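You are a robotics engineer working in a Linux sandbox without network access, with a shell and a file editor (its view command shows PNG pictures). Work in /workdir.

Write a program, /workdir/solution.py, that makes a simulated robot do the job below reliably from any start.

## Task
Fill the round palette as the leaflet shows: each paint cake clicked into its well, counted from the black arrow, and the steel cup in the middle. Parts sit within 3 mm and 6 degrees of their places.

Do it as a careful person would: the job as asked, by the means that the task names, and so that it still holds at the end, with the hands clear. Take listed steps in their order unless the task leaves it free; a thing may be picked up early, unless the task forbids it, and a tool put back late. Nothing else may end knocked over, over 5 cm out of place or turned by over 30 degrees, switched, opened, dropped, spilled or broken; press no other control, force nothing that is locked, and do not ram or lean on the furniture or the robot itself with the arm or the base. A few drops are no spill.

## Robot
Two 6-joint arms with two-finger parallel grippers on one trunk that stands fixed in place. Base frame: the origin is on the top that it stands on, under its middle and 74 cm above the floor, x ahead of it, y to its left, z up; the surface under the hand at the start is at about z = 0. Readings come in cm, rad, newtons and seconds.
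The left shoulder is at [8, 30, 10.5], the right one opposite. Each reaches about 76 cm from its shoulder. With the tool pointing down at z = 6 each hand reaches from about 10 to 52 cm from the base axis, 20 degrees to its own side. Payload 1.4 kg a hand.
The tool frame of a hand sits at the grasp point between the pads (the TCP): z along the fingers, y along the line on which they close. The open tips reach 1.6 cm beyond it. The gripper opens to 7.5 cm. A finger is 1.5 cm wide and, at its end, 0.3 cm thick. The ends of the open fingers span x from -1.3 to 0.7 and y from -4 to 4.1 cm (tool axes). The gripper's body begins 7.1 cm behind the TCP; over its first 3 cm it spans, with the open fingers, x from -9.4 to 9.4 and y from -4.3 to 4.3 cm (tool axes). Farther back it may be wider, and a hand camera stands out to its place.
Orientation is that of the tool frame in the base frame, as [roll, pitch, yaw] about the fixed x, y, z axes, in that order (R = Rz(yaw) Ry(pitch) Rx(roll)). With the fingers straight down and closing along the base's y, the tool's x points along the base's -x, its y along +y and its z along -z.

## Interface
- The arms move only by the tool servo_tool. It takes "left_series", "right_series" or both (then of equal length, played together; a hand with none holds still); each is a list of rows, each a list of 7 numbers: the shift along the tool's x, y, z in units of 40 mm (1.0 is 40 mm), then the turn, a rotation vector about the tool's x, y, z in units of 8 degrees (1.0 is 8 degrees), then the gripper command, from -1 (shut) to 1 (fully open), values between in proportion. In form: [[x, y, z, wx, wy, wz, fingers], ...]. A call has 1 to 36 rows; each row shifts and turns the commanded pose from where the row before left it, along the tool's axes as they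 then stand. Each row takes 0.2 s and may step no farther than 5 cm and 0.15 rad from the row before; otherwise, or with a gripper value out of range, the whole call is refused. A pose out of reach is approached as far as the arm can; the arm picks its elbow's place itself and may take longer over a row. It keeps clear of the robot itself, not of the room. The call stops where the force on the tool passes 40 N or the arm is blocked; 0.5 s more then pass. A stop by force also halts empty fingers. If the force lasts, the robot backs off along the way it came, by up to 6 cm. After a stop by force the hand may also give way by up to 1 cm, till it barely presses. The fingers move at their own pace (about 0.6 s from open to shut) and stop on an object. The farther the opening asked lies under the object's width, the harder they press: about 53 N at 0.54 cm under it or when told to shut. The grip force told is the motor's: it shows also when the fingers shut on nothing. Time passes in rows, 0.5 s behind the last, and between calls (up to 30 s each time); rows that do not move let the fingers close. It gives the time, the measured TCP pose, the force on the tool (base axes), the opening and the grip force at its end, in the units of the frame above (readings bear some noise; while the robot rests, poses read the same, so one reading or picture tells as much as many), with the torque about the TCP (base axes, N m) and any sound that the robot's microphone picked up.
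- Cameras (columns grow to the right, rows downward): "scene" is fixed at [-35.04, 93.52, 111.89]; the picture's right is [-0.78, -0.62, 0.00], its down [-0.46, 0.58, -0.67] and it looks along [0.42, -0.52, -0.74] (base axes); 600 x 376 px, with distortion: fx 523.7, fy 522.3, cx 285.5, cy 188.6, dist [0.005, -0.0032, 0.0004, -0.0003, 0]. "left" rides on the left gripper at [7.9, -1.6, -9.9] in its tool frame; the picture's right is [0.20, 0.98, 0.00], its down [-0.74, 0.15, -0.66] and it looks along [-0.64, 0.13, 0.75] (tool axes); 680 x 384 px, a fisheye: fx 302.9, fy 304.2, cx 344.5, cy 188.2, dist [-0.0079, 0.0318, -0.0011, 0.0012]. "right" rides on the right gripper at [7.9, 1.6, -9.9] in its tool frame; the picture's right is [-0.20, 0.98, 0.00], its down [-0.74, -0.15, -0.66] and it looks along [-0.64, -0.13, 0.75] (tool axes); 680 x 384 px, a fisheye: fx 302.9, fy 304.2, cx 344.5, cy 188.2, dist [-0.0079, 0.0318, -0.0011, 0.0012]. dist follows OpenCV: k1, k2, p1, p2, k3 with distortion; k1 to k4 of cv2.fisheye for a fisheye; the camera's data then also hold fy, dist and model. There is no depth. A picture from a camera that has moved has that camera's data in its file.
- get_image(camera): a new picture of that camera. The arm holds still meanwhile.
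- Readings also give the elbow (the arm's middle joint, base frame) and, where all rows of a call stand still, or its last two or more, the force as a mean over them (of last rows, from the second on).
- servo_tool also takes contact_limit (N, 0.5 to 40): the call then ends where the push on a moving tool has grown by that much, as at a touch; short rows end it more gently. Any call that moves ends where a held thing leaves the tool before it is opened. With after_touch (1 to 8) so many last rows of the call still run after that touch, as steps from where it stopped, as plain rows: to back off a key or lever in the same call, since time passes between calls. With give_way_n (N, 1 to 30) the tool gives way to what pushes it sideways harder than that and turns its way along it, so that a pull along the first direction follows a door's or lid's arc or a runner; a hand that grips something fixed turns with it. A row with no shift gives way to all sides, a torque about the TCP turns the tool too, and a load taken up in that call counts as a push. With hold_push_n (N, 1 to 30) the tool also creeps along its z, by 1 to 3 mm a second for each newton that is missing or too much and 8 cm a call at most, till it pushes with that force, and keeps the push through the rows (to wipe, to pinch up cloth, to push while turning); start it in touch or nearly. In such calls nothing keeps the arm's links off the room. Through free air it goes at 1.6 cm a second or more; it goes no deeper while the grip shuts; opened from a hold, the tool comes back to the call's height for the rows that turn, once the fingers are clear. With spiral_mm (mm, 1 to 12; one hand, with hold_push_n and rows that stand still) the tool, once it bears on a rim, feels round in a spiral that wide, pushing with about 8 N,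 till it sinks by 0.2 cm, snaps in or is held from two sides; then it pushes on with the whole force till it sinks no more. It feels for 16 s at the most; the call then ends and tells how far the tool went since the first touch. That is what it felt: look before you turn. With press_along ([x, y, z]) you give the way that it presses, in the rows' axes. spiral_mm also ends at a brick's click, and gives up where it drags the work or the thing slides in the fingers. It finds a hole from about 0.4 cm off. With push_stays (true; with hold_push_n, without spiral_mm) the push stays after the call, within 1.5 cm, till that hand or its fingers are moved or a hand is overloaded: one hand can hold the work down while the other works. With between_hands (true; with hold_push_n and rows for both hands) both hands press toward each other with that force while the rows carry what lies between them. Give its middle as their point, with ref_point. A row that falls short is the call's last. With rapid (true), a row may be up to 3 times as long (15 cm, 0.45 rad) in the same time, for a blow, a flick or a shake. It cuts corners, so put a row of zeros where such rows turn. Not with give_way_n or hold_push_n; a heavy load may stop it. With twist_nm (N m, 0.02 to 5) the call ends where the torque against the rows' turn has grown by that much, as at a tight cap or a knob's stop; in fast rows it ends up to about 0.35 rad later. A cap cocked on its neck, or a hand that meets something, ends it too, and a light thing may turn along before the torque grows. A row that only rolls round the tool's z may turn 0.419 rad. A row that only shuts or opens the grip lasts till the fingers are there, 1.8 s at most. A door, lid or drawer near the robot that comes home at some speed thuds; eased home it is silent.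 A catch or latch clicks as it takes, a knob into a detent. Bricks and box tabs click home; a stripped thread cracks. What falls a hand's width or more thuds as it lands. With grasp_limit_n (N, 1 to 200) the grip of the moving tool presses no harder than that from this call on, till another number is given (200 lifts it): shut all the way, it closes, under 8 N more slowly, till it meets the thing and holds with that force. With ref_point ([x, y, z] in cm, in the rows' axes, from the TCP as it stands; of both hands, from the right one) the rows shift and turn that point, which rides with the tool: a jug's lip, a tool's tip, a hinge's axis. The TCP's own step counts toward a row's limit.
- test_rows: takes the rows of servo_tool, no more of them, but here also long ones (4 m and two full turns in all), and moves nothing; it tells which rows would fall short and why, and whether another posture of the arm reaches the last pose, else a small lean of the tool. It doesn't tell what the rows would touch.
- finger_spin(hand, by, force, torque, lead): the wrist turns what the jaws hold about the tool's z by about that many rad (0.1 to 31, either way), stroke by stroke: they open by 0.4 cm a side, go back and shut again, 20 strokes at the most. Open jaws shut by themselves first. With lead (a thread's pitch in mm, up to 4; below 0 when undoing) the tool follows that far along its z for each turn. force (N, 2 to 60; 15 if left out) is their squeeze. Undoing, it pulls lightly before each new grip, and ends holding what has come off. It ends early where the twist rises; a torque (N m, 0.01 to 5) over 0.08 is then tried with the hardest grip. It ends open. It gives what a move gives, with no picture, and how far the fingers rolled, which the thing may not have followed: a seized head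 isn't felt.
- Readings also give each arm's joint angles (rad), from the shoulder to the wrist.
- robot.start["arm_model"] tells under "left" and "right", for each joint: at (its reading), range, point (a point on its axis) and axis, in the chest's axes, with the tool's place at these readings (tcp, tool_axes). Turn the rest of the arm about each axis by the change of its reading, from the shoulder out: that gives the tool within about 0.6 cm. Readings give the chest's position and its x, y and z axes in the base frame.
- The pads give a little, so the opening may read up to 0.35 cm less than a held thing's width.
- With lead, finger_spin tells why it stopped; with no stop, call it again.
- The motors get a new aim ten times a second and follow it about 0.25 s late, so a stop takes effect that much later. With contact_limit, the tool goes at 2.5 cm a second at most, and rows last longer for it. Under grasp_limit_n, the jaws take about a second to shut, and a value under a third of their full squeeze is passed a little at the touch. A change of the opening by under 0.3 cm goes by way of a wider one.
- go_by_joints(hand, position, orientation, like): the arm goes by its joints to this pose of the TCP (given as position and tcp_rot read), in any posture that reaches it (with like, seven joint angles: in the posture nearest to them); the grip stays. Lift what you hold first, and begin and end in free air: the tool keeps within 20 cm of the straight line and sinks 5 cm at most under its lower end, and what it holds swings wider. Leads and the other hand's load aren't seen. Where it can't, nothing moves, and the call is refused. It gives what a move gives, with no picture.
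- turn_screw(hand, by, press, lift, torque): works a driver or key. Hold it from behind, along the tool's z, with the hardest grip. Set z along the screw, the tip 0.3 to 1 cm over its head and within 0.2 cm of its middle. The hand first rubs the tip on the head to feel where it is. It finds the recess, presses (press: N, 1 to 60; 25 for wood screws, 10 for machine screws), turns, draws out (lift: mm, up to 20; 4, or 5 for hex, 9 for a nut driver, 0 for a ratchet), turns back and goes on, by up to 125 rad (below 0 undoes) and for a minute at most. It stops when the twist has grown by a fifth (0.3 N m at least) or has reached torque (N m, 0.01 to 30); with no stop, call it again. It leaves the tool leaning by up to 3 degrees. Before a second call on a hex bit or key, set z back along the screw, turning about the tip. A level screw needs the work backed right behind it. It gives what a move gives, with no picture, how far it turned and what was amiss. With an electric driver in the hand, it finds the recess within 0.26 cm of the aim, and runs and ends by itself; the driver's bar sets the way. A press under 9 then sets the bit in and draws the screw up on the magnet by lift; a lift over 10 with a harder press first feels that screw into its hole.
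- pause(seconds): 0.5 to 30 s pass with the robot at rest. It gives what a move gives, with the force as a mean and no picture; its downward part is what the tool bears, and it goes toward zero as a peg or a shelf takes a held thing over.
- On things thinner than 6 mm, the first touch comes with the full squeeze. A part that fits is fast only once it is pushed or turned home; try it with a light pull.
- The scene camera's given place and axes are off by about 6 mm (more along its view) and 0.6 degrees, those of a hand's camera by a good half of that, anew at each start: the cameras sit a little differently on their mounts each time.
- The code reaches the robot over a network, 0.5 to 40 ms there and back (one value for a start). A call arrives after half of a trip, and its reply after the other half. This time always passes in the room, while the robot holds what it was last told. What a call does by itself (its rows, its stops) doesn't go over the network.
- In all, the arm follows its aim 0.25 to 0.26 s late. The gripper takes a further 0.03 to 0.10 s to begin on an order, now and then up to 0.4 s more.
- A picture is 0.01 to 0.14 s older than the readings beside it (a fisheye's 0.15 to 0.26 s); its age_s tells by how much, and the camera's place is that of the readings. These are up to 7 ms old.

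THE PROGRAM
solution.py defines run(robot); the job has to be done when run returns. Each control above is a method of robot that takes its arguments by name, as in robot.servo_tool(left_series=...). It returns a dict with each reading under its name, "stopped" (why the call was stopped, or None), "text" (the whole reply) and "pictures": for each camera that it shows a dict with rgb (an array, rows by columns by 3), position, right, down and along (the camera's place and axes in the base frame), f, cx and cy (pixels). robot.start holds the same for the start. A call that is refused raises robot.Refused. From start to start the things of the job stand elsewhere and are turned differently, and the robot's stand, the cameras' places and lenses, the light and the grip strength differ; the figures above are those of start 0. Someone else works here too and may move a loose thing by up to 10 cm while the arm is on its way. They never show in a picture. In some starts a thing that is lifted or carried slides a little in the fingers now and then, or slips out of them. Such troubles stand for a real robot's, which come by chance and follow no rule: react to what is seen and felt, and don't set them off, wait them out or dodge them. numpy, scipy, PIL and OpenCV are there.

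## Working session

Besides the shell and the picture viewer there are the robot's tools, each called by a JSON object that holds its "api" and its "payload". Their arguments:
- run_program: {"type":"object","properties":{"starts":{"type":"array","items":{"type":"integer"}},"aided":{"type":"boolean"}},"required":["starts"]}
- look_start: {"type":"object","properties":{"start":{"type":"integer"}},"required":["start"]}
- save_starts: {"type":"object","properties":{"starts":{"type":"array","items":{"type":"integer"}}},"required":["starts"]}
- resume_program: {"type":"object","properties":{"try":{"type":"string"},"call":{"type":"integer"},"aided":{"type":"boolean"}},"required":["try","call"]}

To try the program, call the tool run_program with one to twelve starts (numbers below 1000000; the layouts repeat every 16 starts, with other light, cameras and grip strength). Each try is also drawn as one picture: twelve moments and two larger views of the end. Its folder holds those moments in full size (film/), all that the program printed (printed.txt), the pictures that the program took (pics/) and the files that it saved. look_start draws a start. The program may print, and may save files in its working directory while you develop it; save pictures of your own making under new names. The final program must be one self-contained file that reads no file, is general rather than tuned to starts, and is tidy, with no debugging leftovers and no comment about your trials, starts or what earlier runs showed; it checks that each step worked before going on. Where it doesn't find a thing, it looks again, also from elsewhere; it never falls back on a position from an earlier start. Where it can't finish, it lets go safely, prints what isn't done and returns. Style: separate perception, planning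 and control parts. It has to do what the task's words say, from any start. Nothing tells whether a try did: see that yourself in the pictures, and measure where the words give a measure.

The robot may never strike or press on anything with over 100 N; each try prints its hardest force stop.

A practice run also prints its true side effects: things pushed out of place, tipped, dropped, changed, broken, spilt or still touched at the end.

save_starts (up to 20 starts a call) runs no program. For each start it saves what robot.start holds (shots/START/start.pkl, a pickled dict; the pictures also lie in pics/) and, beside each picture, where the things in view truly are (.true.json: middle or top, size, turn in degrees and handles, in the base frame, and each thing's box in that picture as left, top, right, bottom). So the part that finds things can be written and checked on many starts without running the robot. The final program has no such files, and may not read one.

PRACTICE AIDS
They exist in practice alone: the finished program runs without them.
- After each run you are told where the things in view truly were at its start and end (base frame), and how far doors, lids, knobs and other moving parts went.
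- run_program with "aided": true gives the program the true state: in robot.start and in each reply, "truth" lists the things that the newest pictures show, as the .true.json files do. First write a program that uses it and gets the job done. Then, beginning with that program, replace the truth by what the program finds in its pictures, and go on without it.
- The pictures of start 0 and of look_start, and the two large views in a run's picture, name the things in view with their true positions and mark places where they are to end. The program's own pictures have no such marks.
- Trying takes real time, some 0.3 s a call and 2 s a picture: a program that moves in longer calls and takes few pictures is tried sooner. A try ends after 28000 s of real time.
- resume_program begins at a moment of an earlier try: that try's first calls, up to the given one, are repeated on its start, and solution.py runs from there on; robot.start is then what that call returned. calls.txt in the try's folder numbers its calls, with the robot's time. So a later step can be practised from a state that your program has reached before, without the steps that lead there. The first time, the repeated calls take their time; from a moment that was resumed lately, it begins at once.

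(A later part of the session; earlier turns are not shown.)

```bash
cd /workdir; cut -c1-260 runs/005_start6/out.txt | grep -v '  err' | head -150
```

```text
4  pal [-0.29  1.16 -0.12] [ 1.1  -0.86  1.26] 592 0.89
6  pal [ 0.3  -0.58 -0.13] [ 0.18 -0.29 -2.57] 544 0.89
7 ['yellow', 'blue', 'green', 'brown', 'black', 'white', 'cup']
7 ===== yellow
9  part [-0.45 -0.1  -0.14] 64 0.875
10 down t 9.6 [15.49 -5.17  2.  ] F [1.5, 0.0, 3.6] w 4.99 0.1 None []
12  part2 [-0.18  0.04  0.35] 64 0.90625
13 shut t 11.9 [15.25 -5.05  2.02] F [-0.2, -3.2, 2.4] w 2.47 49.4 None []
13  held [0.24 0.01 1.79] [-0.18  0.   -0.98]
14 carry t 14.6 [ 37.76 -14.96   5.13] F [0.5, 0.6, 2.7] w 2.47 50.1 None []
15   truth yellow [0.04 0.22 2.9 ] 1 [3.3, 5.0] pal [31.5, -11.0, 1.0] -90.0
15  held [ 0.27 -0.04  1.73] [-0.23  0.   -0.97] 32 0.97
15  pal [ 0.09 -0.24 -0.21] [0.01 0.1  0.07] 413 0.71
15  rel [0.06 0.15 2.39] [0.03 0.02 1.  ]
20   truth yellow [-0.06 -0.08  1.5 ] 2 [1.7, 3.6] pal [31.5, -11.0, 1.0] -90.0
20  held [ 0.34 -0.03  1.66] [-0.24  0.01 -0.97] 32 0.97
20  pal [ 0.04 -0.09  0.09] [ 0.06  0.29 -0.08] 401 0.68
20  rel [-0.12 -0.1   0.71] [0.01 0.02 1.  ]
25 step t 21.8 [ 37.6  -15.15   3.61] F [-4.6, -2.2, 5.0] w 2.47 50.2 None []
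25    at [-0.06 -0.02  0.68]
26 step t 22.6 [ 37.59 -15.16   3.6 ] F [0.5, 0.7, 11.4] w 2.47 50.4 None []
26    at [-0.07 -0.03  0.67]
27 step t 23.3 [ 37.58 -15.16   3.55] F [1.0, 0.4, 16.6] w 2.47 49.9 None []
27    at [-0.08 -0.03  0.62]
28 step t 24.0 [ 37.56 -15.14   3.52] F [-3.4, -1.9, 18.0] w 2.47 50.0 None []
28    at [-0.1  -0.01  0.59]
29 step t 24.7 [ 37.6  -15.21   3.46] F [-1.0, -0.4, 24.2] w 2.47 50.0 None []
29    at [-0.06 -0.07  0.52]
30 step t 25.4 [ 37.55 -15.22   3.41] F [-1.7, -2.2, 26.9] w 2.47 49.9 None []
30    at [-0.11 -0.08  0.47]
31 step t 26.1 [ 37.48 -15.24   3.19] F [-3.2, -1.6, 27.1] w 2.47 49.8 None []
31    at [-0.18 -0.1   0.25]
32 step t 26.9 [ 37.45 -15.23   3.11] F [-2.1, -1.5, 27.8] w 2.47 49.7 None []
32    at [-0.22 -0.1   0.18]
33   truth yellow [-0.06  0.02  1.5 ] 3 [1.7, 3.6] pal [31.5, -11.0, 1.0] -90.0
34 open t 29.5 [ 37.62 -15.21   3.72] F [-1.3, -0.1, 0.3] w 3.44 0.2 None []
34    at [-0.02 -0.07  0.78]
35 up t 30.8 [ 38.01 -14.97   4.81] F [0.0, -0.2, -3.4] w 3.44 0.2 None []
35    at [0.36 0.17 1.88]
36   truth yellow [0.04 0.02 1.  ] 0 [1.3, 3.0] pal [31.5, -11.0, 1.0] -90.0
36 ===== blue
38  part [-0.98  0.02 -0.32] 64 0.890625
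39 down t 35.1 [ 35.3  -47.82   1.87] F [5.2, -0.6, 6.0] w 4.96 0.0 None []
41  part2 [ 0.17 -0.    0.35] 64 0.71875
42 shut t 37.6 [ 35.32 -47.78   1.85] F [-1.7, 1.4, 2.8] w 2.47 49.9 None []
42  held [0.14 0.23 1.82] [-0.18 -0.01 -0.98]
43 carry t 41.1 [ 22.55 -10.97   5.01] F [-0.7, 0.2, 1.0] w 2.47 50.1 None []
44   truth blue [-0.16  0.3   2.7 ] 0 [3.1, 4.8] pal [31.5, -11.0, 1.0] -90.0
44  held [ 0.19 -0.04  1.77] [-0.23  0.   -0.97] 32 0.97
44  pal [ 0.1  -0.41 -0.31] [-0.    0.09 -0.13] 496 0.71
44  rel [-0.18  0.31  2.34] [0.03 0.03 1.  ]
49   truth blue [-0.26  0.2   1.4 ] 3 [1.7, 3.6] pal [31.5, -11.0, 1.0] -90.0
49  held [ 0.21 -0.04  1.73] [-0.23  0.01 -0.97] 32 0.97
49  pal [ 0.17 -0.28  0.18] [-0.24 -0.03 -0.05] 451 0.66
49  rel [-0.23  0.18  0.63] [ 0.02 -0.02  1.  ]
54 push t 50.0 [ 22.96 -11.19   3.63] F [-4.3, 2.8, 17.8] w 2.47 49.9 None []
54    at [0.01 0.2  0.55]
55   truth blue [0.04 0.2  1.4 ] 5 [1.6, 3.6] pal [31.5, -11.0, 1.0] -90.0
56 open t 51.4 [ 22.62 -10.96   3.49] F [-5.9, 3.1, 16.2] w 3.41 0.1 None []
56    at [-0.36  0.45  0.41]
57 up t 52.5 [ 23.46 -11.92   6.  ] F [-0.8, -0.4, -1.5] w 3.45 0.0 None []
57    at [ 0.58 -0.62  2.91]
58   truth blue [0.04 0.14 1.2 ] 19 [1.0, 3.8] pal [31.6, -11.1, 1.0] -89.0
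58 ===== green
60  part [-0.58 -0.25 -0.44] 64 0.90625
61 down t 56.3 [45.12 -9.71  2.05] F [1.8, 0.7, 5.7] w 4.95 0.0 None []
63  part2 [0.06 0.07 0.54] 65 0.7384615384615385
64 shut t 58.6 [45.15 -9.66  1.87] F [-5.1, -3.0, 5.4] w 2.45 49.8 None []
64  held [0.26 0.05 1.75] [-0.19  0.   -0.98]
65 carry t 60.9 [26.63 -3.85  4.68] F [0.8, 1.2, 0.9] w 2.45 50.0 None []
66   truth green [-0.36  0.41  2.3 ] 1 [2.6, 4.4] pal [31.6, -11.1, 1.0] -89.0
66  held [ 0.36 -0.01  1.65] [-0.24  0.   -0.97] 31 0.97
66  pal [ 0.22 -0.17 -0.17] [ 0.25 -0.1   0.63] 486 0.74
66  rel [-0.51  0.4   1.93] [0.05 0.05 1.  ]
71   truth green [-0.06  0.11  1.5 ] 3 [1.8, 3.6] pal [31.6, -11.1, 1.0] -89.0
71  held [ 0.38 -0.03  1.63] [-0.24  0.01 -0.97] 31 1.0
71  pal [ 0.2  -0.25  0.2 ] [-0.09  0.02  0.49] 442 0.68
71  rel [-0.1   0.11  0.75] [ 0.02 -0.01  1.  ]
76 spiral t 84.2 [27.07 -4.3   3.69] F [-0.5, 2.3, 13.8] w 2.45 50.3 None ['the right tool went since the first touch: [-0.01, -0.02, -0.01]']
76    at [-0.07  0.1   0.65]
77   truth green [0.04 0.21 1.5 ] 6 [1.7, 3.7] pal [31.6, -11.1, 1.0] -89.0
78 open t 86.3 [26.85 -3.92  3.89] F [-1.6, 0.6, 1.5] w 3.46 0.2 None []
78    at [-0.3   0.51  0.85]
79 up t 87.4 [27.21 -5.26  5.98] F [-0.6, -0.6, -3.2] w 3.45 0.1 None []
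79    at [ 0.06 -0.85  2.94]
80   truth green [0.04 0.01 1.  ] 0 [1.3, 3.0] pal [31.6, -11.1, 1.0] -89.0
80 ===== brown
82  part [-0.37  0.06 -0.12] 64 0.828125
83 down t 90.6 [29.05  8.08  2.74] F [2.5, 2.8, 4.7] w 4.96 0.1 None []
85  part2 [-0.09  0.03  0.45] 64 0.703125
86 shut t 92.9 [28.94  8.15  2.75] F [3.5, 3.6, 5.7] w 2.49 50.0 None []
86  held [0.11 0.12 1.84] [-0.17  0.   -0.99]
87 carry t 94.8 [30.89 -3.08  4.64] F [0.0, 1.1, 2.9] w 2.48 50.0 None []
88   truth brown [0.04 0.06 2.4 ] 1 [2.7, 4.4] pal [31.6, -11.1, 1.0] -89.0
88  held [ 0.2  -0.02  1.65] [-0.23 -0.01 -0.97] 32 0.94
88  pal [-0.02  0.02 -0.21] [ 0.29 -0.01  0.5 ] 375 0.78
88  rel [-0.03 -0.    1.95] [0.04 0.03 1.  ]
93   truth brown [ 0.04 -0.04  1.5 ] 3 [1.8, 3.7] pal [31.6, -11.1, 1.0] -89.0
93  held [ 0.24 -0.02  1.61] [-0.24 -0.01 -0.97] 31 0.97
93  pal [ 0.05 -0.11  0.17] [0.06 0.11 0.18] 351 0.71
93  rel [-0.02 -0.02  0.78] [0.02 0.01 1.  ]
98 spiral t 117.9 [30.91 -3.18  3.77] F [2.2, 0.7, 12.2] w 2.48 50.5 None ['the right tool went since the first touch: [0.01, -0.02, 0.01]']
98    at [-0.05  0.07  0.79]
99   truth brown [ 0.04 -0.04  1.6 ] 4 [1.8, 3.7] pal [31.6, -11.1, 1.0] -89.0
100 open t 119.7 [30.9  -3.19  3.83] F [1.5, 0.5, 0.6] w 3.48 0.0 None []
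100    at [-0.06  0.06  0.85]
101 up t 120.8 [31.21 -2.97  6.16] F [-1.7, -2.0, -2.7] w 3.48 0.0 None []
101    at [0.27 0.27 3.18]
102   truth brown [ 0.04 -0.04  1.  ] 0 [1.3, 3.0] pal [31.6, -11.1, 1.0] -89.0
102 ===== black
104  part [-0.68 -0.15 -0.48] 64 0.828125
105 down t 125.8 [ 43.67 -39.68   1.82] F [4.9, -1.3, 6.0] w 4.94 0.0 None []
107  part2 [ 0.04 -0.12  0.45] 64 0.71875
108 shut t 128.1 [ 43.58 -39.97   1.77] F [3.8, -1.0, 5.8] w 2.46 49.1 None []
108  held [0.25 0.04 1.78] [-0.18 -0.01 -0.98]
109 carry t 131.4 [34.85 -3.89  5.01] F [-0.5, -0.4, 2.1] w 2.46 49.9 None []
110   truth black [-0.2   0.17  2.7 ] 1 [3.0, 4.8] pal [31.6, -11.1, 1.0] -89.0
110  held [ 0.29 -0.04  1.76] [-0.23 -0.   -0.97] 32 0.94
110  pal [-0.01 -0.04 -0.25] [0.28 0.1  0.29] 283 0.83
110  rel [-0.16  0.26  2.25] [0.05 0.03 1.  ]
115   truth black [-0.2   0.07  1.5 ] 1 [1.8, 3.6] pal [31.6, -11.1, 1.0] -89.0
115  held [ 0.32 -0.04  1.72] [-0.24  0.   -0.97] 31 0.94
115  pal [ 0.05 -0.1   0.15] [ 0.06 -0.12 -0.01] 258 0.74
115  rel [-0.25  0.13  0.64] [0.03 0.02 1.  ]
120 spiral t 155.1 [35.11 -4.18  3.76] F [-3.1, -0.3, 7.8] w 2.46 50.4 None ['the right tool went since the first touch: [0.04, 0.0, 0.0]']
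120    at [0.14 0.13 0.66]
121   truth black [0.1  0.07 1.5 ] 5 [1.7, 3.7] pal [31.6, -11.1, 1.0] -89.0
122 open t 156.9 [35.03 -4.08  3.82] F [0.5, 1.8, 1.6] w 3.45 0.1 None []
122    at [0.05 0.24 0.73]
123 up t 158.0 [35.21 -4.2   6.1 ] F [-0.3, -0.3, -3.3] w 3.45 0.0 None []
123    at [0.24 0.11 3.  ]
124   truth black [ 0.   -0.03  1.  ] 0 [1.3, 3.0] pal [31.6, -11.1, 1.0] -89.0
124 ===== white
126  part [-0.54 -0.12  0.26] 64 0.890625
127 down t 161.7 [11.99  7.11  2.46] F [0.7, 1.7, 1.6] w 4.93 0.1 None []
129  part2 [-0.15 -0.08  0.02] 65 0.4
130 shut t 164.0 [11.92  7.13  2.39] F [-0.9, -5.2, 0.0] w 2.45 50.3 None []
130  held [0.33 0.21 2.08] [-0.17  0.   -0.98]
131 carry t 166.9 [37.71 -7.41  5.07] F [1.3, 0.4, 1.8] w 2.45 49.9 None []
132   truth white [ 0.21 -0.14  2.7 ] 1 [3.0, 4.7] pal [31.6, -11.1, 1.0] -89.0
132  held [ 0.04 -0.02  2.05] [-0.16  0.02 -0.99] 31 0.39
132  pal [-0.06  0.03 -0.3 ] [ 0.21 -0.08  0.22] 210 0.88
132  rel [ 0.06 -0.2   2.12] [-0.03  0.    1.  ]
137   truth white [0.11 0.06 1.4 ] 1 [1.7, 3.5] pal [31.6, -11.1, 1.0] -89.0
137  held [-0.08 -0.03  2.26] [-0.17  0.01 -0.99] 31 0.52
137  pal [-0.05  0.02  0.19] [ 0.16 -0.    0.12] 196 0.81
137  rel [0.1  0.09 0.17] [0.01 0.01 1.  ]
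140 spiral t 189.4 [37.61 -7.35  3.72] F [-0.8, 1.4, 9.9] w 2.46 50.1 None ['the right tool went since the first touch: [0.03, -0.02, 0.02]']
140    at [ 0.02 -0.01  0.13]
141   truth white [0.01 0.06 1.4 ] 2 [1.7, 3.5] pal [31.6, -11.1, 1.0] -89.0
```

```bash
cd /workdir && ls && wc -l src/*.py dev/*.py exp/*.py && cat src/a_head.py src/b_geom.py
```

```text
dev
exp
out
pics
runs
shots
solution.py
src
start0
   53 src/a_head.py
  143 src/b_geom.py
  308 src/c_view.py
   78 src/d_parts.py
   67 src/e_cal.py
   40 dev/common.py
   60 dev/fingers.py
   67 dev/fingers2.py
   55 dev/geo.py
   24 dev/m2.py
   20 dev/montage.py
   35 dev/sol.py
   27 dev/t_cal.py
   21 dev/t_col.py
   18 dev/t_pal.py
   15 dev/t_pal2.py
   45 exp/base.py
   33 exp/e1.py
   25 exp/e2.py
   86 exp/e3.py
 1220 total
"""Fill the round palette as its leaflet shows.

Lengths are in cm, angles in rad, and a pose is a 4 x 4 matrix in the base frame.
The file has five parts: the job, geometry, perception, planning and control.
"""
import itertools
from dataclasses import dataclass, field

import cv2
import numpy as np
from scipy.optimize import linear_sum_assignment
from scipy.spatial.transform import Rotation

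# ======================================================================
# The job: what the leaflet shows, and the sizes of the things
# ======================================================================

# Clockwise from the arrow. This is also the order of the leaflet's steps.
CAKES = ("yellow", "orange", "red", "pink", "purple", "blue", "teal", "green", "brown", "black", "white")
CUP = "cup"
PARTS = CAKES + (CUP,)

CAKE_RADIUS, CAKE_HEIGHT = 1.3, 1.7
PAINT_RADIUS, PAINT_BASE = 1.25, 0.5  # the coloured part of a cake stands on a grey foot
CUP_RADIUS, CUP_BORE, CUP_HEIGHT = 2.3, 2.05, 3.6
PLATE_RADIUS, PLATE_TOP = 10.3, 1.2
SLOT_CIRCLE, SLOT_ANGLE = 8.04, np.pi / 6
WELL_RING = (1.37, 1.635, 1.8)  # inner radius, outer radius, top
CUP_RING = (2.405, 2.745, 1.97)
ARROW = np.array([[6.91, -1.31, PLATE_TOP], [9.72, 0.0, PLATE_TOP], [6.91, 1.31, PLATE_TOP]])
BOARD_FLOOR, BOARD_RIM = 0.6, 1.0
LEAFLET_WIDTH, LEAFLET_DEPTH, LEAFLET_HEIGHT, LEAFLET_LEAN = 42.0, 19.3, 26.5, 0.45


def radius_of(name):
    return CUP_RADIUS if name == CUP else CAKE_RADIUS


def height_of(name):
    return CUP_HEIGHT if name == CUP else CAKE_HEIGHT


def ring_of(name):
    return CUP_RING if name == CUP else WELL_RING


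def seat_of(name):
    """The middle of a seated part's underside in the palette's frame, whose x is the arrow."""
    if name == CUP:
        return np.array([0.0, 0.0, PLATE_TOP])
    return SLOT_CIRCLE * heading(-SLOT_ANGLE * (CAKES.index(name) + 1)) + PLATE_TOP * UP


# ======================================================================
# Geometry and the arms' kinematics
# ======================================================================

UP = np.array([0.0, 0.0, 1.0])
MIRROR = {"left": -1, "right": 1}  # the left arm is the mirror image of the right one
ARM_BASE = {"left": np.array([6.0, 30.0, 0.0]), "right": np.array([6.0, -30.0, 0.0])}
SHOULDER = np.array([2.0, 0.0, 10.5])
UPPER_ARM, FOREARM, WRIST = 26.4, np.array([-6.0, 0.0, 24.5]), 7.4
WRIST_TO_TCP = np.array([4.4, 0.0, 16.63])
JOINT_RANGE = np.array([[-2.58, 3.01], [-1.535, 2.059], [0.6, 3.054], [-1.535, 1.535], [0.035, 3.106], [-2.059, 2.059]])
FULL_OPENING = 7.5


def unit(v):
    return v / (np.linalg.norm(v, axis=-1, keepdims=True) + 1e-12)


def heading(angle):
    angle = np.asarray(angle, float)
    return np.stack([np.cos(angle), np.sin(angle), 0 * angle], -1)


def around(count):
    return heading(np.arange(count) * 2 * np.pi / count)


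def wrap(angle, period=2 * np.pi):
    return (angle + period / 2) % period - period / 2


def rot_x(angle):
    c, s = np.cos(angle), np.sin(angle)
    return np.array([[1, 0, 0], [0, c, -s], [0, s, c]])


def rot_y(angle):
    c, s = np.cos(angle), np.sin(angle)
    return np.array([[c, 0, s], [0, 1, 0], [-s, 0, c]])


def rot_z(angle):
    c, s = np.cos(angle), np.sin(angle)
    return np.array([[c, -s, 0], [s, c, 0], [0, 0, 1]])


def from_rotvec(vector):
    return cv2.Rodrigues(np.asarray(vector, float))[0]


def to_rotvec(axes):
    return Rotation.from_matrix(axes).as_rotvec()


def angle_between(a, b):
    return float(np.arccos(np.clip(unit(a) @ unit(b), -1, 1)))


def turn_onto(a, b):
    """The smallest rotation that takes direction a to direction b."""
    axis = np.cross(a, b)
    if np.linalg.norm(axis) < 1e-9:
        axis = np.cross(a, np.eye(3)[np.argmin(np.abs(a))])
    return from_rotvec(unit(axis) * angle_between(a, b))


def make_pose(position=(0, 0, 0), axes=np.eye(3)):
    pose = np.eye(4)
    pose[:3, :3], pose[:3, 3] = axes, position
    return pose


def invert(pose):
    return make_pose(-pose[:3, 3] @ pose[:3, :3], pose[:3, :3].T)


def transform(pose, points):
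    return np.asarray(points, float) @ pose[:3, :3].T + pose[:3, 3]


def shifted(pose, shift):
    return make_pose(pose[:3, 3] + shift, pose[:3, :3])


def displaced(pose, change):
    """The pose after a shift and a turn about its own origin, both in the parent's axes."""
    return make_pose(pose[:3, 3] + change[:3], from_rotvec(change[3:]) @ pose[:3, :3])


def difference(pose, reference):
    return np.r_[pose[:3, 3] - reference[:3, 3], to_rotvec(pose[:3, :3] @ reference[:3, :3].T)]


def yaw_of(pose):
    return float(np.arctan2(pose[1, 0], pose[0, 0]))


def flat_distance(a, b):
    return np.linalg.norm(np.asarray(a)[..., :2] - np.asarray(b)[..., :2], axis=-1)


def bearing(side, point):
    """The direction of a point as seen from that arm's base."""
    return float(np.arctan2(point[1] - ARM_BASE[side][1], point[0] - ARM_BASE[side][0]))


def tool_axes(yaw, lean=0.0):
    """Fingers down, the camera facing along yaw; a positive lean swings the tips ahead."""
    return rot_z(yaw) @ rot_y(np.pi - lean)


def arm_chain(side, joints):
    """The tool's pose, and the places of shoulder, elbow, forearm's end and wrist."""
    sign = MIRROR[side]
    swing = rot_z(sign * joints[0])
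    upper, fore, hand = (swing @ rot_y(a) for a in np.cumsum(joints[1:4]))
    points = ARM_BASE[side] + np.cumsum([swing @ SHOULDER, UPPER_ARM * upper[:, 2], fore @ FOREARM, WRIST * hand[:, 2]], 0)
    axes = hand @ rot_x(sign * (joints[4] - np.pi / 2)) @ rot_z(sign * joints[5])
    return make_pose(points[3] + axes @ WRIST_TO_TCP, axes), points


def joints_for(side, pose):
    """The elbow-up joint angles for a tool pose, whatever their limits."""
    sign = MIRROR[side]
    wrist = transform(pose, -WRIST_TO_TCP)
    swing = bearing(side, wrist)
    local = rot_z(-swing) @ pose[:3, :3]
    pitch = np.arctan2(local[0, 2], local[2, 2]) % (2 * np.pi)
    out = flat_distance(wrist, ARM_BASE[side]) - SHOULDER[0] - WRIST * np.sin(pitch)
    up = wrist[2] - SHOULDER[2] - WRIST * np.cos(pitch)
    fore = np.linalg.norm(FOREARM)
    cosine = np.clip((out ** 2 + up ** 2 - UPPER_ARM ** 2 - fore ** 2) / (2 * UPPER_ARM * fore), -1, 1)
    bend = np.arccos(cosine)
    lift = np.arctan2(out, up) - np.arctan2(fore * np.sin(bend), UPPER_ARM + fore * cosine)
    elbow = bend - np.arctan2(FOREARM[0], FOREARM[2])
    return np.array([sign * swing, lift, elbow, pitch - lift - elbow,
                     np.pi / 2 - sign * np.arcsin(np.clip(local[1, 2], -1, 1)), sign * np.arctan2(local[1, 0], local[1, 1])])


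def joint_margin(joints):
    return min((joints - JOINT_RANGE[:, 0]).min(), (JOINT_RANGE[:, 1] - joints).min())
```

```bash
cd /workdir && cat src/c_view.py src/d_parts.py src/e_cal.py
```

```text
# ======================================================================
# Perception: pictures and contour fitting
# ======================================================================


def sample(image, pixels):
    """Values of a float image between its pixels; NaN outside it."""
    flat = np.asarray(pixels, np.float32).reshape(-1, 2)
    grid = np.pad(flat, ((0, 256 - len(flat) % 256), (0, 0))).reshape(-1, 256, 2)
    values = cv2.remap(image, grid, None, cv2.INTER_LINEAR, borderValue=(np.nan,) * 3)
    return values.reshape(-1, *image.shape[2:])[:len(flat)].reshape(*np.shape(pixels)[:-1], *image.shape[2:])


def given_camera_pose(picture):
    u, _, vt = np.linalg.svd(np.column_stack([picture["right"], picture["down"], picture["along"]]))
    return make_pose(picture["position"], u @ vt)


TABLE_COLOUR = np.array([137.0, 153.0, 133.0], np.float32)  # in white light


def greenness(rgb):
    return np.log(rgb + 12) @ np.float32([-0.5, 1, -0.5])


def colourfulness(rgb):
    return np.ptp(rgb, axis=-1) / (rgb.max(-1) + 25)


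def balanced(rgb):
    """The picture without its colour cast and at a standard brightness; the table top is the reference."""
    green = greenness(rgb)
    table = (green > 0.07) & (green < 0.3)
    return rgb * TABLE_COLOUR / np.median(rgb[table], 0) if table.sum() > 500 else rgb


class View:
    """A picture with its lens and its camera's pose. Pixels that show nothing of use are NaN."""

    def __init__(self, picture, pose):
        self.pose = pose
        self.focal = np.array([picture["f"], picture.get("fy", picture["f"])])
        self.centre = np.array([picture["cx"], picture["cy"]])
        self.fisheye = picture.get("model") == "fisheye"
        self.dist = np.array(picture.get("dist", np.zeros(5)), float)
        self.rgb = balanced(cv2.GaussianBlur(np.asarray(picture["rgb"], np.float32), (0, 0), 0.6))
        if self.fisheye:
            self.hide(cv2.dilate(cv2.erode(np.uint8(self.rgb.max(2) < 8), np.ones((7, 7))), np.ones((15, 15))))

    @property
    def eye(self):
        return self.pose[:3, 3]

    def hide(self, mask):
        self.rgb[mask > 0] = np.nan

    def project(self, points):
        local = (np.asarray(points, float) - self.eye) @ self.pose[:3, :3]
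        if self.fisheye:
            off_axis = np.hypot(local[..., 0], local[..., 1]) + 1e-12
            theta = np.arctan2(off_axis, local[..., 2])
            bent = theta * np.polyval([*self.dist[3::-1], 1], np.minimum(theta, 1.3) ** 2)
            return local[..., :2] * (bent / off_axis)[..., None] * self.focal + self.centre
        x, y = np.moveaxis(local[..., :2] / np.maximum(local[..., 2:], 1e-3), -1, 0)
        k1, k2, p1, p2, k3 = self.dist
        r2 = np.minimum(x * x + y * y, 2.0)
        gain = 1 + r2 * (k1 + r2 * (k2 + r2 * k3))
        return np.stack([x * gain + 2 * p1 * x * y + p2 * (r2 + 2 * x * x),
                         y * gain + 2 * p2 * x * y + p1 * (r2 + 2 * y * y)], -1) * self.focal + self.centre

    def colours(self, points):
        return sample(self.rgb, self.project(points))

    def pixels_per_cm(self, point):
        return self.focal[0] / np.linalg.norm(point - self.eye)

    def silhouette(self, solids, margin=0):
        """A mask of the convex solids that are given by their corners."""
        mask = np.zeros(self.rgb.shape[:2], np.uint8)
        for corners in solids:
            pixels = np.clip(self.project(corners), -4000, 4000)
            cv2.fillConvexPoly(mask, cv2.convexHull(np.int32(np.round(pixels))), 1)
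        return cv2.dilate(mask, cv2.getStructuringElement(cv2.MORPH_ELLIPSE, (2 * margin + 1,) * 2))


def cylinder(pose, radius, height):
    rim = radius * around(16)
    return transform(pose, np.vstack([rim, rim + height * UP]))


# A contour is an array (n, 3, 3). For each of its points it holds the place, the
# direction along the contour, and the direction across it in which the picture gets brighter.

def circle_contour(centre, radius, count, brighter_outside):
    radial = around(count)
    return np.stack([centre + radius * radial, np.cross(UP, radial), radial if brighter_outside else -radial], 1)


def line_contour(start, end, count, brighter):
    points = start + np.linspace(0.12, 0.88, count)[:, None] * (end - start)
    return np.stack([points, np.tile(unit(end - start), (count, 1)), np.tile(brighter, (count, 1))], 1)


def contour_in_view(view, pose, contour):
    """The pixels of a contour, and its normals there, which point to the brighter side."""
    pixels = view.project(transform(pose, contour[:, 0]))
    along, across = (view.project(transform(pose, contour[:, 0] + 0.01 * contour[:, k])) - pixels for k in (1, 2))
    normals = unit(along[:, ::-1] * [1, -1])
    return pixels, normals * np.where((normals * across).sum(1) < 0, -1, 1)[:, None]


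def strongest_edges(strength, offsets):
    """For each row, the offset and height of its peak. Rows with gaps or without a peak get height 0."""
    whole = np.isfinite(strength).all(1)
    strength = np.nan_to_num(strength)
    best = strength.argmax(1)
    inner, rows = np.clip(best, 1, len(offsets) - 2), np.arange(len(best))
    before, peak, after = (strength[rows, inner + k] for k in (-1, 0, 1))
    between = np.clip(0.5 * (before - after) / (before - 2 * peak + after - 1e-9), -1, 1)
    return offsets[inner] + between * (offsets[1] - offsets[0]), peak * (whole & (best == inner)), whole


def brightness_edges(image, least):
    """An edge finder for steps in brightness of at least that size."""
    def find(pixels, normals, reach):
        offsets = np.arange(-reach - 1, reach + 1.01, 0.5)
        profile = sample(image, pixels[:, None] + offsets[:, None] * normals[:, None])
        offset, height, whole = strongest_edges(profile[:, 2:] - profile[:, :-2], offsets[1:-1])
        return offset, np.clip(height / least - 0.5, 0, 1), whole
    return find


@dataclass
class Fit:
    pose: np.ndarray
    seen: int = 0  # contour points in view
    matched: int = 0  # those of them that lie on an edge

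    @property
    def support(self):
        return self.matched / max(self.seen, 1)


def fit_contours(view, pose, features, reach, expected, spread):
    """Move a pose so that its contours meet the edges found within reach pixels of them.

    features holds pairs of a contour and its edge finder. The pose is drawn toward the
    expected one; spread tells how far it may stray from it (three shifts, three turns).
    """
    found = []
    for contour, find in features:
        pixels, normals = contour_in_view(view, pose, contour)
        offset, weight, whole = find(pixels, normals, reach)
        found.append((contour[:, 0], pixels + offset[:, None] * normals, normals, weight, whole))
    points, edges, normals, weight, whole = (np.concatenate(column) for column in zip(*found))

    def misses(trial):
        return ((view.project(transform(trial, points)) - edges) * normals).sum(1)

    pull = np.diag(np.asarray(spread, float) ** -2)
    for tolerance in np.geomspace(reach / 2, max(reach / 6, 0.45), 4):
        miss = misses(pose)
        slope = np.column_stack([(misses(displaced(pose, 1e-4 * axis)) - miss) / 1e-4 for axis in np.eye(6)])
        weighted = slope.T * weight / (1 + (miss / tolerance) ** 2) / max(reach / 3, 1) ** 2
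        pose = displaced(pose, -np.linalg.solve(weighted @ slope + pull, weighted @ miss + pull @ difference(pose, expected)))
    return Fit(pose, int(whole.sum()), int(((weight > 0.3) & (np.abs(misses(pose)) < 0.9)).sum()))


def table_grid(corner, far_corner, height, cell):
    x, y = np.meshgrid(np.arange(corner[0], far_corner[0], cell), np.arange(corner[1], far_corner[1], cell), indexing="ij")
    return np.dstack([x, y, np.full_like(x, height)])


def peaks(score, apart, least, most):
    """Indices of the highest local maxima of a map, the best first."""
    is_peak = (score >= cv2.dilate(score, np.ones((2 * apart + 1,) * 2))) & (score > least)
    return sorted(map(tuple, np.argwhere(is_peak)), key=lambda index: -score[index])[:most]


# ======================================================================
# Perception: the hand in its own camera
# ======================================================================

# A finger with its pad at y = 0: tip (inner, outer, rear), bend, shoulder, and the pad's rear corner.
FINGER = np.array([[0.75, -0.03, 1.35], [0.89, 0.18, 1.26], [-0.41, -0.07, 1.21],
                   [0.92, 0.645, -1.49], [0.96, 2.085, -5.04], [-4.49, 0.12, -3.51]])


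def finger_corners(opening, sign, corners=FINGER):
    return (corners + [0, opening / 2, 0]) * [1, sign, 1]


def gripper_solids(opening):
    """Convex pieces that cover the gripper as its own camera sees it, in the tool's frame."""
    waist = [[0.92, 0, -1.49], [-2.8, 0, -1.49], [-2.8, 0.5, -1.49], FINGER[3]]
    neck = [[1.0, 0.2, -4.0], [1.0, 1.75, -4.0], [-5.0, 0.1, -4.0], [-5.0, 1.5, -4.0]]
    root = list(itertools.product((1.05, -6.8), (0.15, 2.4), (-5.4, -7.6)))
    solids = [finger_corners(opening, sign, np.vstack(piece))
              for sign in (1, -1) for piece in ((FINGER[:3], waist), (waist, neck), (neck, root))]
    rail = [np.array(list(itertools.product((1.2, -8.5), (y, y + 2), (-6.3, -11)))) for y in range(-6, 6, 2)]
    return solids + rail


def find_camera_mount(picture, expected, opening):
    """Where a hand's camera truly sits in the tool's frame, from the outline of the open fingers."""
    lines = []
    for sign in (1, -1):
        inner, outer, rear, bend, shoulder, heel = finger_corners(opening, sign)
        outward = np.array([0.0, sign, 0.0])
        lines += [line_contour(outer, bend, 14, outward), line_contour(bend, shoulder, 14, outward),
                  line_contour(rear, heel, 18, -outward), line_contour(inner, rear, 4, -outward),
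                  line_contour(inner, outer, 3, UP)]
    view = View(picture, expected)
    grey = view.rgb.mean(2)
    fit = Fit(np.eye(4))
    for reach in (24, 14, 8, 4, 2, 2):
        finder = brightness_edges(np.log(grey + 10), 0.05) if reach > 2 else brightness_edges(grey, 5)
        fit = fit_contours(view, fit.pose, [(np.vstack(lines), finder)], reach, np.eye(4), [0.4] * 3 + [0.005] * 3)
    return Fit(invert(fit.pose) @ expected, fit.seen, fit.matched)


# ======================================================================
# Perception: the palette
# ======================================================================

PLATE_EDGE = circle_contour(PLATE_TOP * UP, PLATE_RADIUS, 150, False)
ARROW_EDGE = np.vstack([line_contour(a, b, 10, unit(np.cross(b - a, UP))) for a, b in zip(ARROW, np.roll(ARROW, -1, 0))])


def ring_contour(name):
    inner, outer, top = ring_of(name)
    centre = np.r_[seat_of(name)[:2], top]
    count = int(18 * inner)
    return np.vstack([circle_contour(centre, inner, count, True), circle_contour(centre, outer, count, False)])


def contour_contrast(view, image, pose, contour, width, full):
    """For each point, how clearly (-1 to 1) the image steps up across the contour; NaN where it is hidden."""
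    pixels, normals = contour_in_view(view, pose, contour)
    return np.clip((sample(image, pixels + width * normals) - sample(image, pixels - width * normals)) / full, -1, 1)


def plate_outline(view, pose):
    """The plate's silhouette: its upper edge on the far side, its lower edge on the near side."""
    outline = PLATE_EDGE.copy()
    toward_eye = transform(invert(pose), view.eye) - outline[:, 0]
    outline[(toward_eye * outline[:, 2]).sum(1) < 0, 0, 2] = 0
    return outline


def plate_candidates(view, corner, far_corner):
    """Middles of white discs of the plate's size within a stretch of the table."""
    cell, count = 0.4, 34
    grid = table_grid(np.subtract(corner, count * cell), np.add(far_corner, count * cell), PLATE_TOP, cell)
    rgb = view.colours(grid)
    white = (greenness(rgb) < 0.08) & (colourfulness(rgb) < 0.2) & (rgb[..., 0] > 135)
    votes = np.float32(np.where(np.isnan(rgb[..., 0]), 0, np.where(white, 1, -1)))
    distance = cell * np.hypot(*np.mgrid[-count:count + 1, -count:count + 1])
    kernel = np.float32(np.where(distance < PLATE_RADIUS, 1, np.where(distance < count * cell, -1, 0)))
    score = cv2.filter2D(votes, -1, kernel / np.abs(kernel).sum())[count:-count, count:-count]
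    return [grid[count:, count:][index] * [1, 1, 0] for index in peaks(score, 8, 0.1, 3)]


def fit_palette(view, image, centre, yaw, filled, spread):
    """Fit the palette from a guess of its middle. Also tells whether the arrow showed its turn.

    Without the arrow, the turn that is nearest to yaw is taken among those that fit the wells.
    """
    off_the_table = brightness_edges(cv2.GaussianBlur(-np.clip(greenness(view.rgb), 0, 0.2), (5, 5), 1), 0.015)
    expected = make_pose(centre, rot_z(yaw))
    fit = Fit(expected)
    for reach in (1.3, 0.7, 0.3):
        pixels = max(reach * view.pixels_per_cm(centre), 2)
        fit = fit_contours(view, fit.pose, [(plate_outline(view, fit.pose), off_the_table)], pixels, expected, spread)

    def turned(angle):
        return fit.pose @ make_pose(axes=rot_z(angle))

    def best_turn(contour, angles, width, full):
        scores = [np.nansum(contour_contrast(view, image, turned(a), contour, width, full)) for a in angles]
        return angles[np.argmax(scores)], max(scores) / len(contour)

    width = max(0.13 * view.pixels_per_cm(centre), 1)
    rings = np.vstack([ARROW_EDGE] + [ring_contour(name) for name in PARTS])
    fit.pose = turned(best_turn(rings, np.arange(-0.5, 0.5, 1 / 40) * SLOT_ANGLE, width, 0.15)[0])
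    angle, clearness = best_turn(ARROW_EDGE, np.arange(12) * SLOT_ANGLE, 2 * width, 0.6)
    if clearness > 0.7:
        fit.pose = turned(angle)
    expected = make_pose(centre, rot_z(yaw_of(fit.pose)))
    for reach in (1.5 * width, width, width, 1.5):
        seated = [cylinder(fit.pose @ make_pose(seat_of(name) + 0.6 * UP), radius_of(name), height_of(name) - 0.6) for name in filled]
        edges = brightness_edges(np.where(view.silhouette(seated) > 0, np.float32(np.nan), image), 0.03)
        fit = fit_contours(view, fit.pose, [(np.vstack([PLATE_EDGE, rings]), edges)], max(reach, 1.5), expected, spread)
    return fit, clearness


def find_palette(view, corner, far_corner, yaw, filled, spread):
    image = np.log(view.rgb[..., 0] + 30)
    best = None
    for centre in plate_candidates(view, corner, far_corner):
        found = fit_palette(view, image, centre, yaw, filled, spread)
        if best is None or found[0].matched > best[0].matched:
            best = found
        if best[0].support > 0.7:
            break
    return best


# ======================================================================
# Perception: cakes and cup
# ======================================================================

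PAINTS = {"yellow": (223, 187, 36), "orange": (228, 123, 51), "red": (211, 62, 52), "pink": (229, 116, 158),
          "purple": (120, 67, 144), "blue": (57, 83, 166), "teal": (52, 140, 138), "green": (86, 155, 58),
          "brown": (129, 79, 55), "black": (61, 57, 58), "white": (231, 227, 217)}


def likeness(rgb, name):
    """How much (0 to 1) each pixel looks like that cake, in light or shade."""
    if name == "black":
        return np.clip((110 - rgb.max(-1)) / 55, 0, 1) * np.clip(3 - 10 * colourfulness(rgb), 0, 1)
    if name == "white":
        return np.clip((rgb.min(-1) - 90) / 130, 0, 1) * np.clip(1.4 - 10 * np.abs(greenness(rgb)), 0, 1)
    grey = unit(np.ones(3, np.float32))
    tint, wanted = unit(rgb + 4) - grey, unit(np.float32(PAINTS[name]) + 4) - grey
    share = tint @ wanted / (wanted @ wanted)
    stray = np.linalg.norm(tint - share[..., None] * wanted, axis=-1)
    return np.clip(share, 0, 1) * np.exp(-(stray / 0.16) ** 2)


def colour_edges(rgb, least):
    """An edge finder for steps of any kind in colour or brightness."""
    def find(pixels, normals, reach):
        offsets = np.arange(-reach - 1, reach + 1.01, 0.5)
        profile = sample(rgb, pixels[:, None] + offsets[:, None] * normals[:, None])
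        offset, height, whole = strongest_edges(np.linalg.norm(profile[:, 2:] - profile[:, :-2], axis=2), offsets[1:-1])
        return offset, np.clip(height / least - 0.5, 0, 1), whole
    return find


def cylinder_edges(eye, radius, base, top):
    """A cylinder seen from eye: its outline, brighter inside, and the crease around the end that shows."""
    upper, lower = (circle_contour(z * UP, radius, 40, False) for z in (top, base))
    facing = ((eye - upper[:, 0]) * upper[:, 2]).sum(1) < 0
    upper[facing, 2], lower[facing, 2] = -UP, UP
    toward = np.arctan2(eye[1], eye[0])
    aside = np.arccos(min(radius / max(np.hypot(eye[0], eye[1]), 1e-6), 1))
    count = int(5 * (top - base) / radius * np.sin(angle_between(eye, UP)) + 0.5)
    outline = [line_contour(radius * side + base * UP, radius * side + top * UP, count, -side)
               for side in heading([toward - aside, toward + aside])]
    crease = [upper[:0]]
    for rim, end_shows in ((upper, eye[2] > top), (lower, eye[2] < base)):
        outline.append(rim[facing != end_shows])
        crease.append(rim[facing & end_shows])
    return np.vstack(outline), np.vstack(crease)


def fit_cake(view, name, pose, spread, reach, expected=None):
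    expected = pose if expected is None else expected
    alike, any_edge = brightness_edges(likeness(view.rgb, name), 0.05), colour_edges(view.rgb, 6)
    scale = view.pixels_per_cm(pose[:3, 3])
    fit = Fit(pose)
    for pixels in (reach * scale, reach * scale / 2, 0.15 * scale):
        outline, _ = cylinder_edges(transform(invert(fit.pose), view.eye), PAINT_RADIUS, PAINT_BASE, CAKE_HEIGHT)
        fit = fit_contours(view, fit.pose, [(outline, alike)], max(pixels, 2), expected, spread)
    for pixels in (2.5, 1.5):
        edges = np.vstack(cylinder_edges(transform(invert(fit.pose), view.eye), PAINT_RADIUS, PAINT_BASE, CAKE_HEIGHT))
        fit = fit_contours(view, fit.pose, [(edges, any_edge)], pixels, expected, spread)
    return fit


def fit_cup(view, pose, spread, reach, expected=None):
    expected = pose if expected is None else expected
    rim = np.vstack([circle_contour(CUP_HEIGHT * UP, CUP_BORE, 40, True), circle_contour(CUP_HEIGHT * UP, CUP_RADIUS, 40, False)])
    edges = brightness_edges(np.log(view.rgb[..., 0] + 30), 0.04)
    scale = view.pixels_per_cm(pose[:3, 3])
    fit = Fit(pose)
    for pixels in (reach * scale, reach * scale / 2, 0.15 * scale, 1.5):
        fit = fit_contours(view, fit.pose, [(rim, edges)], max(pixels, 1.5), expected, spread)
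    return fit


def fit_part(view, name, pose, spread, reach, expected=None):
    return fit_cup(view, pose, spread, reach, expected) if name == CUP else fit_cake(view, name, pose, spread, reach, expected)


# ======================================================================
# Perception: where the hands and cameras truly are
# ======================================================================


class Calibration:
    """A Kalman filter over the joints' offsets, the scene camera's error and the palette's place.

    Every picture of the palette tells its pose relative to a camera, and so ties these together.
    """

    SLICES = {"left": slice(0, 6), "right": slice(6, 12), "scene": slice(12, 18), "palette": slice(18, 21)}
    WRIST_SAG = 0.02

    def __init__(self, scene_pose):
        self.scene_pose = scene_pose
        self.mounts = {}
        self.state = np.zeros(21)
        self.cover = np.diag(np.square([0.025, 0.015, 0.015, 0.03, 0.03, 0.035] * 2 + [0.8] * 3 + [0.011] * 3 + [50, 50, 3]))
        self.sightings = {"left": 0, "right": 0, "scene": 0}

    def joint_errors(self, side, joints, state):
        return state[self.SLICES[side]] + np.eye(6)[3] * self.WRIST_SAG * np.sin(joints[1:4].sum())

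    def true_tool(self, side, reading, state=None):
        joints = joints_for(side, reading)
        return arm_chain(side, joints + self.joint_errors(side, joints, self.state if state is None else state))[0]

    def reading_for(self, side, tool):
        joints = joints_for(side, tool)
        return arm_chain(side, joints - self.joint_errors(side, joints, self.state))[0]

    def camera(self, name, reading, state=None):
        state = self.state if state is None else state
        if name == "scene":
            return displaced(self.scene_pose, state[self.SLICES["scene"]])
        return self.true_tool(name, reading, state) @ self.mounts[name]

    def palette(self, state=None):
        x, y, yaw = (self.state if state is None else state)[self.SLICES["palette"]]
        return make_pose([x, y, 0], rot_z(yaw))

    def relocate_palette(self, pose):
        part = self.SLICES["palette"]
        self.state[part] = pose[0, 3], pose[1, 3], yaw_of(pose)
        self.cover[part, :] = self.cover[:, part] = 0
        self.cover[part, part] = np.diag(np.square([10, 10, 0.5]))

    def update(self, name, reading, seen):
        """Take in the palette's pose as seen from the camera's present estimate."""
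        relative = invert(self.camera(name, reading)) @ seen
        self.cover[self.SLICES["palette"], self.SLICES["palette"]] += np.diag(np.square([0.05, 0.05, 0.003]))
        noise = np.diag(np.square([0.25, 0.25, 0.6, 0.03, 0.03, 0.015] if name == "scene" else [0.22] * 3 + [0.007] * 3))

        def miss(state):
            return difference(self.camera(name, reading, state) @ relative, self.palette(state))

        state = self.state
        for _ in range(2):
            now = miss(state)
            slope = np.column_stack([(miss(state + 1e-4 * axis) - now) / 1e-4 for axis in np.eye(len(state))])
            gain = self.cover @ slope.T @ np.linalg.inv(slope @ self.cover @ slope.T + noise)
            state = self.state - gain @ (now + slope @ (self.state - state))
        self.state, self.cover = state, self.cover - gain @ slope @ self.cover
        self.sightings[name] += 1
```

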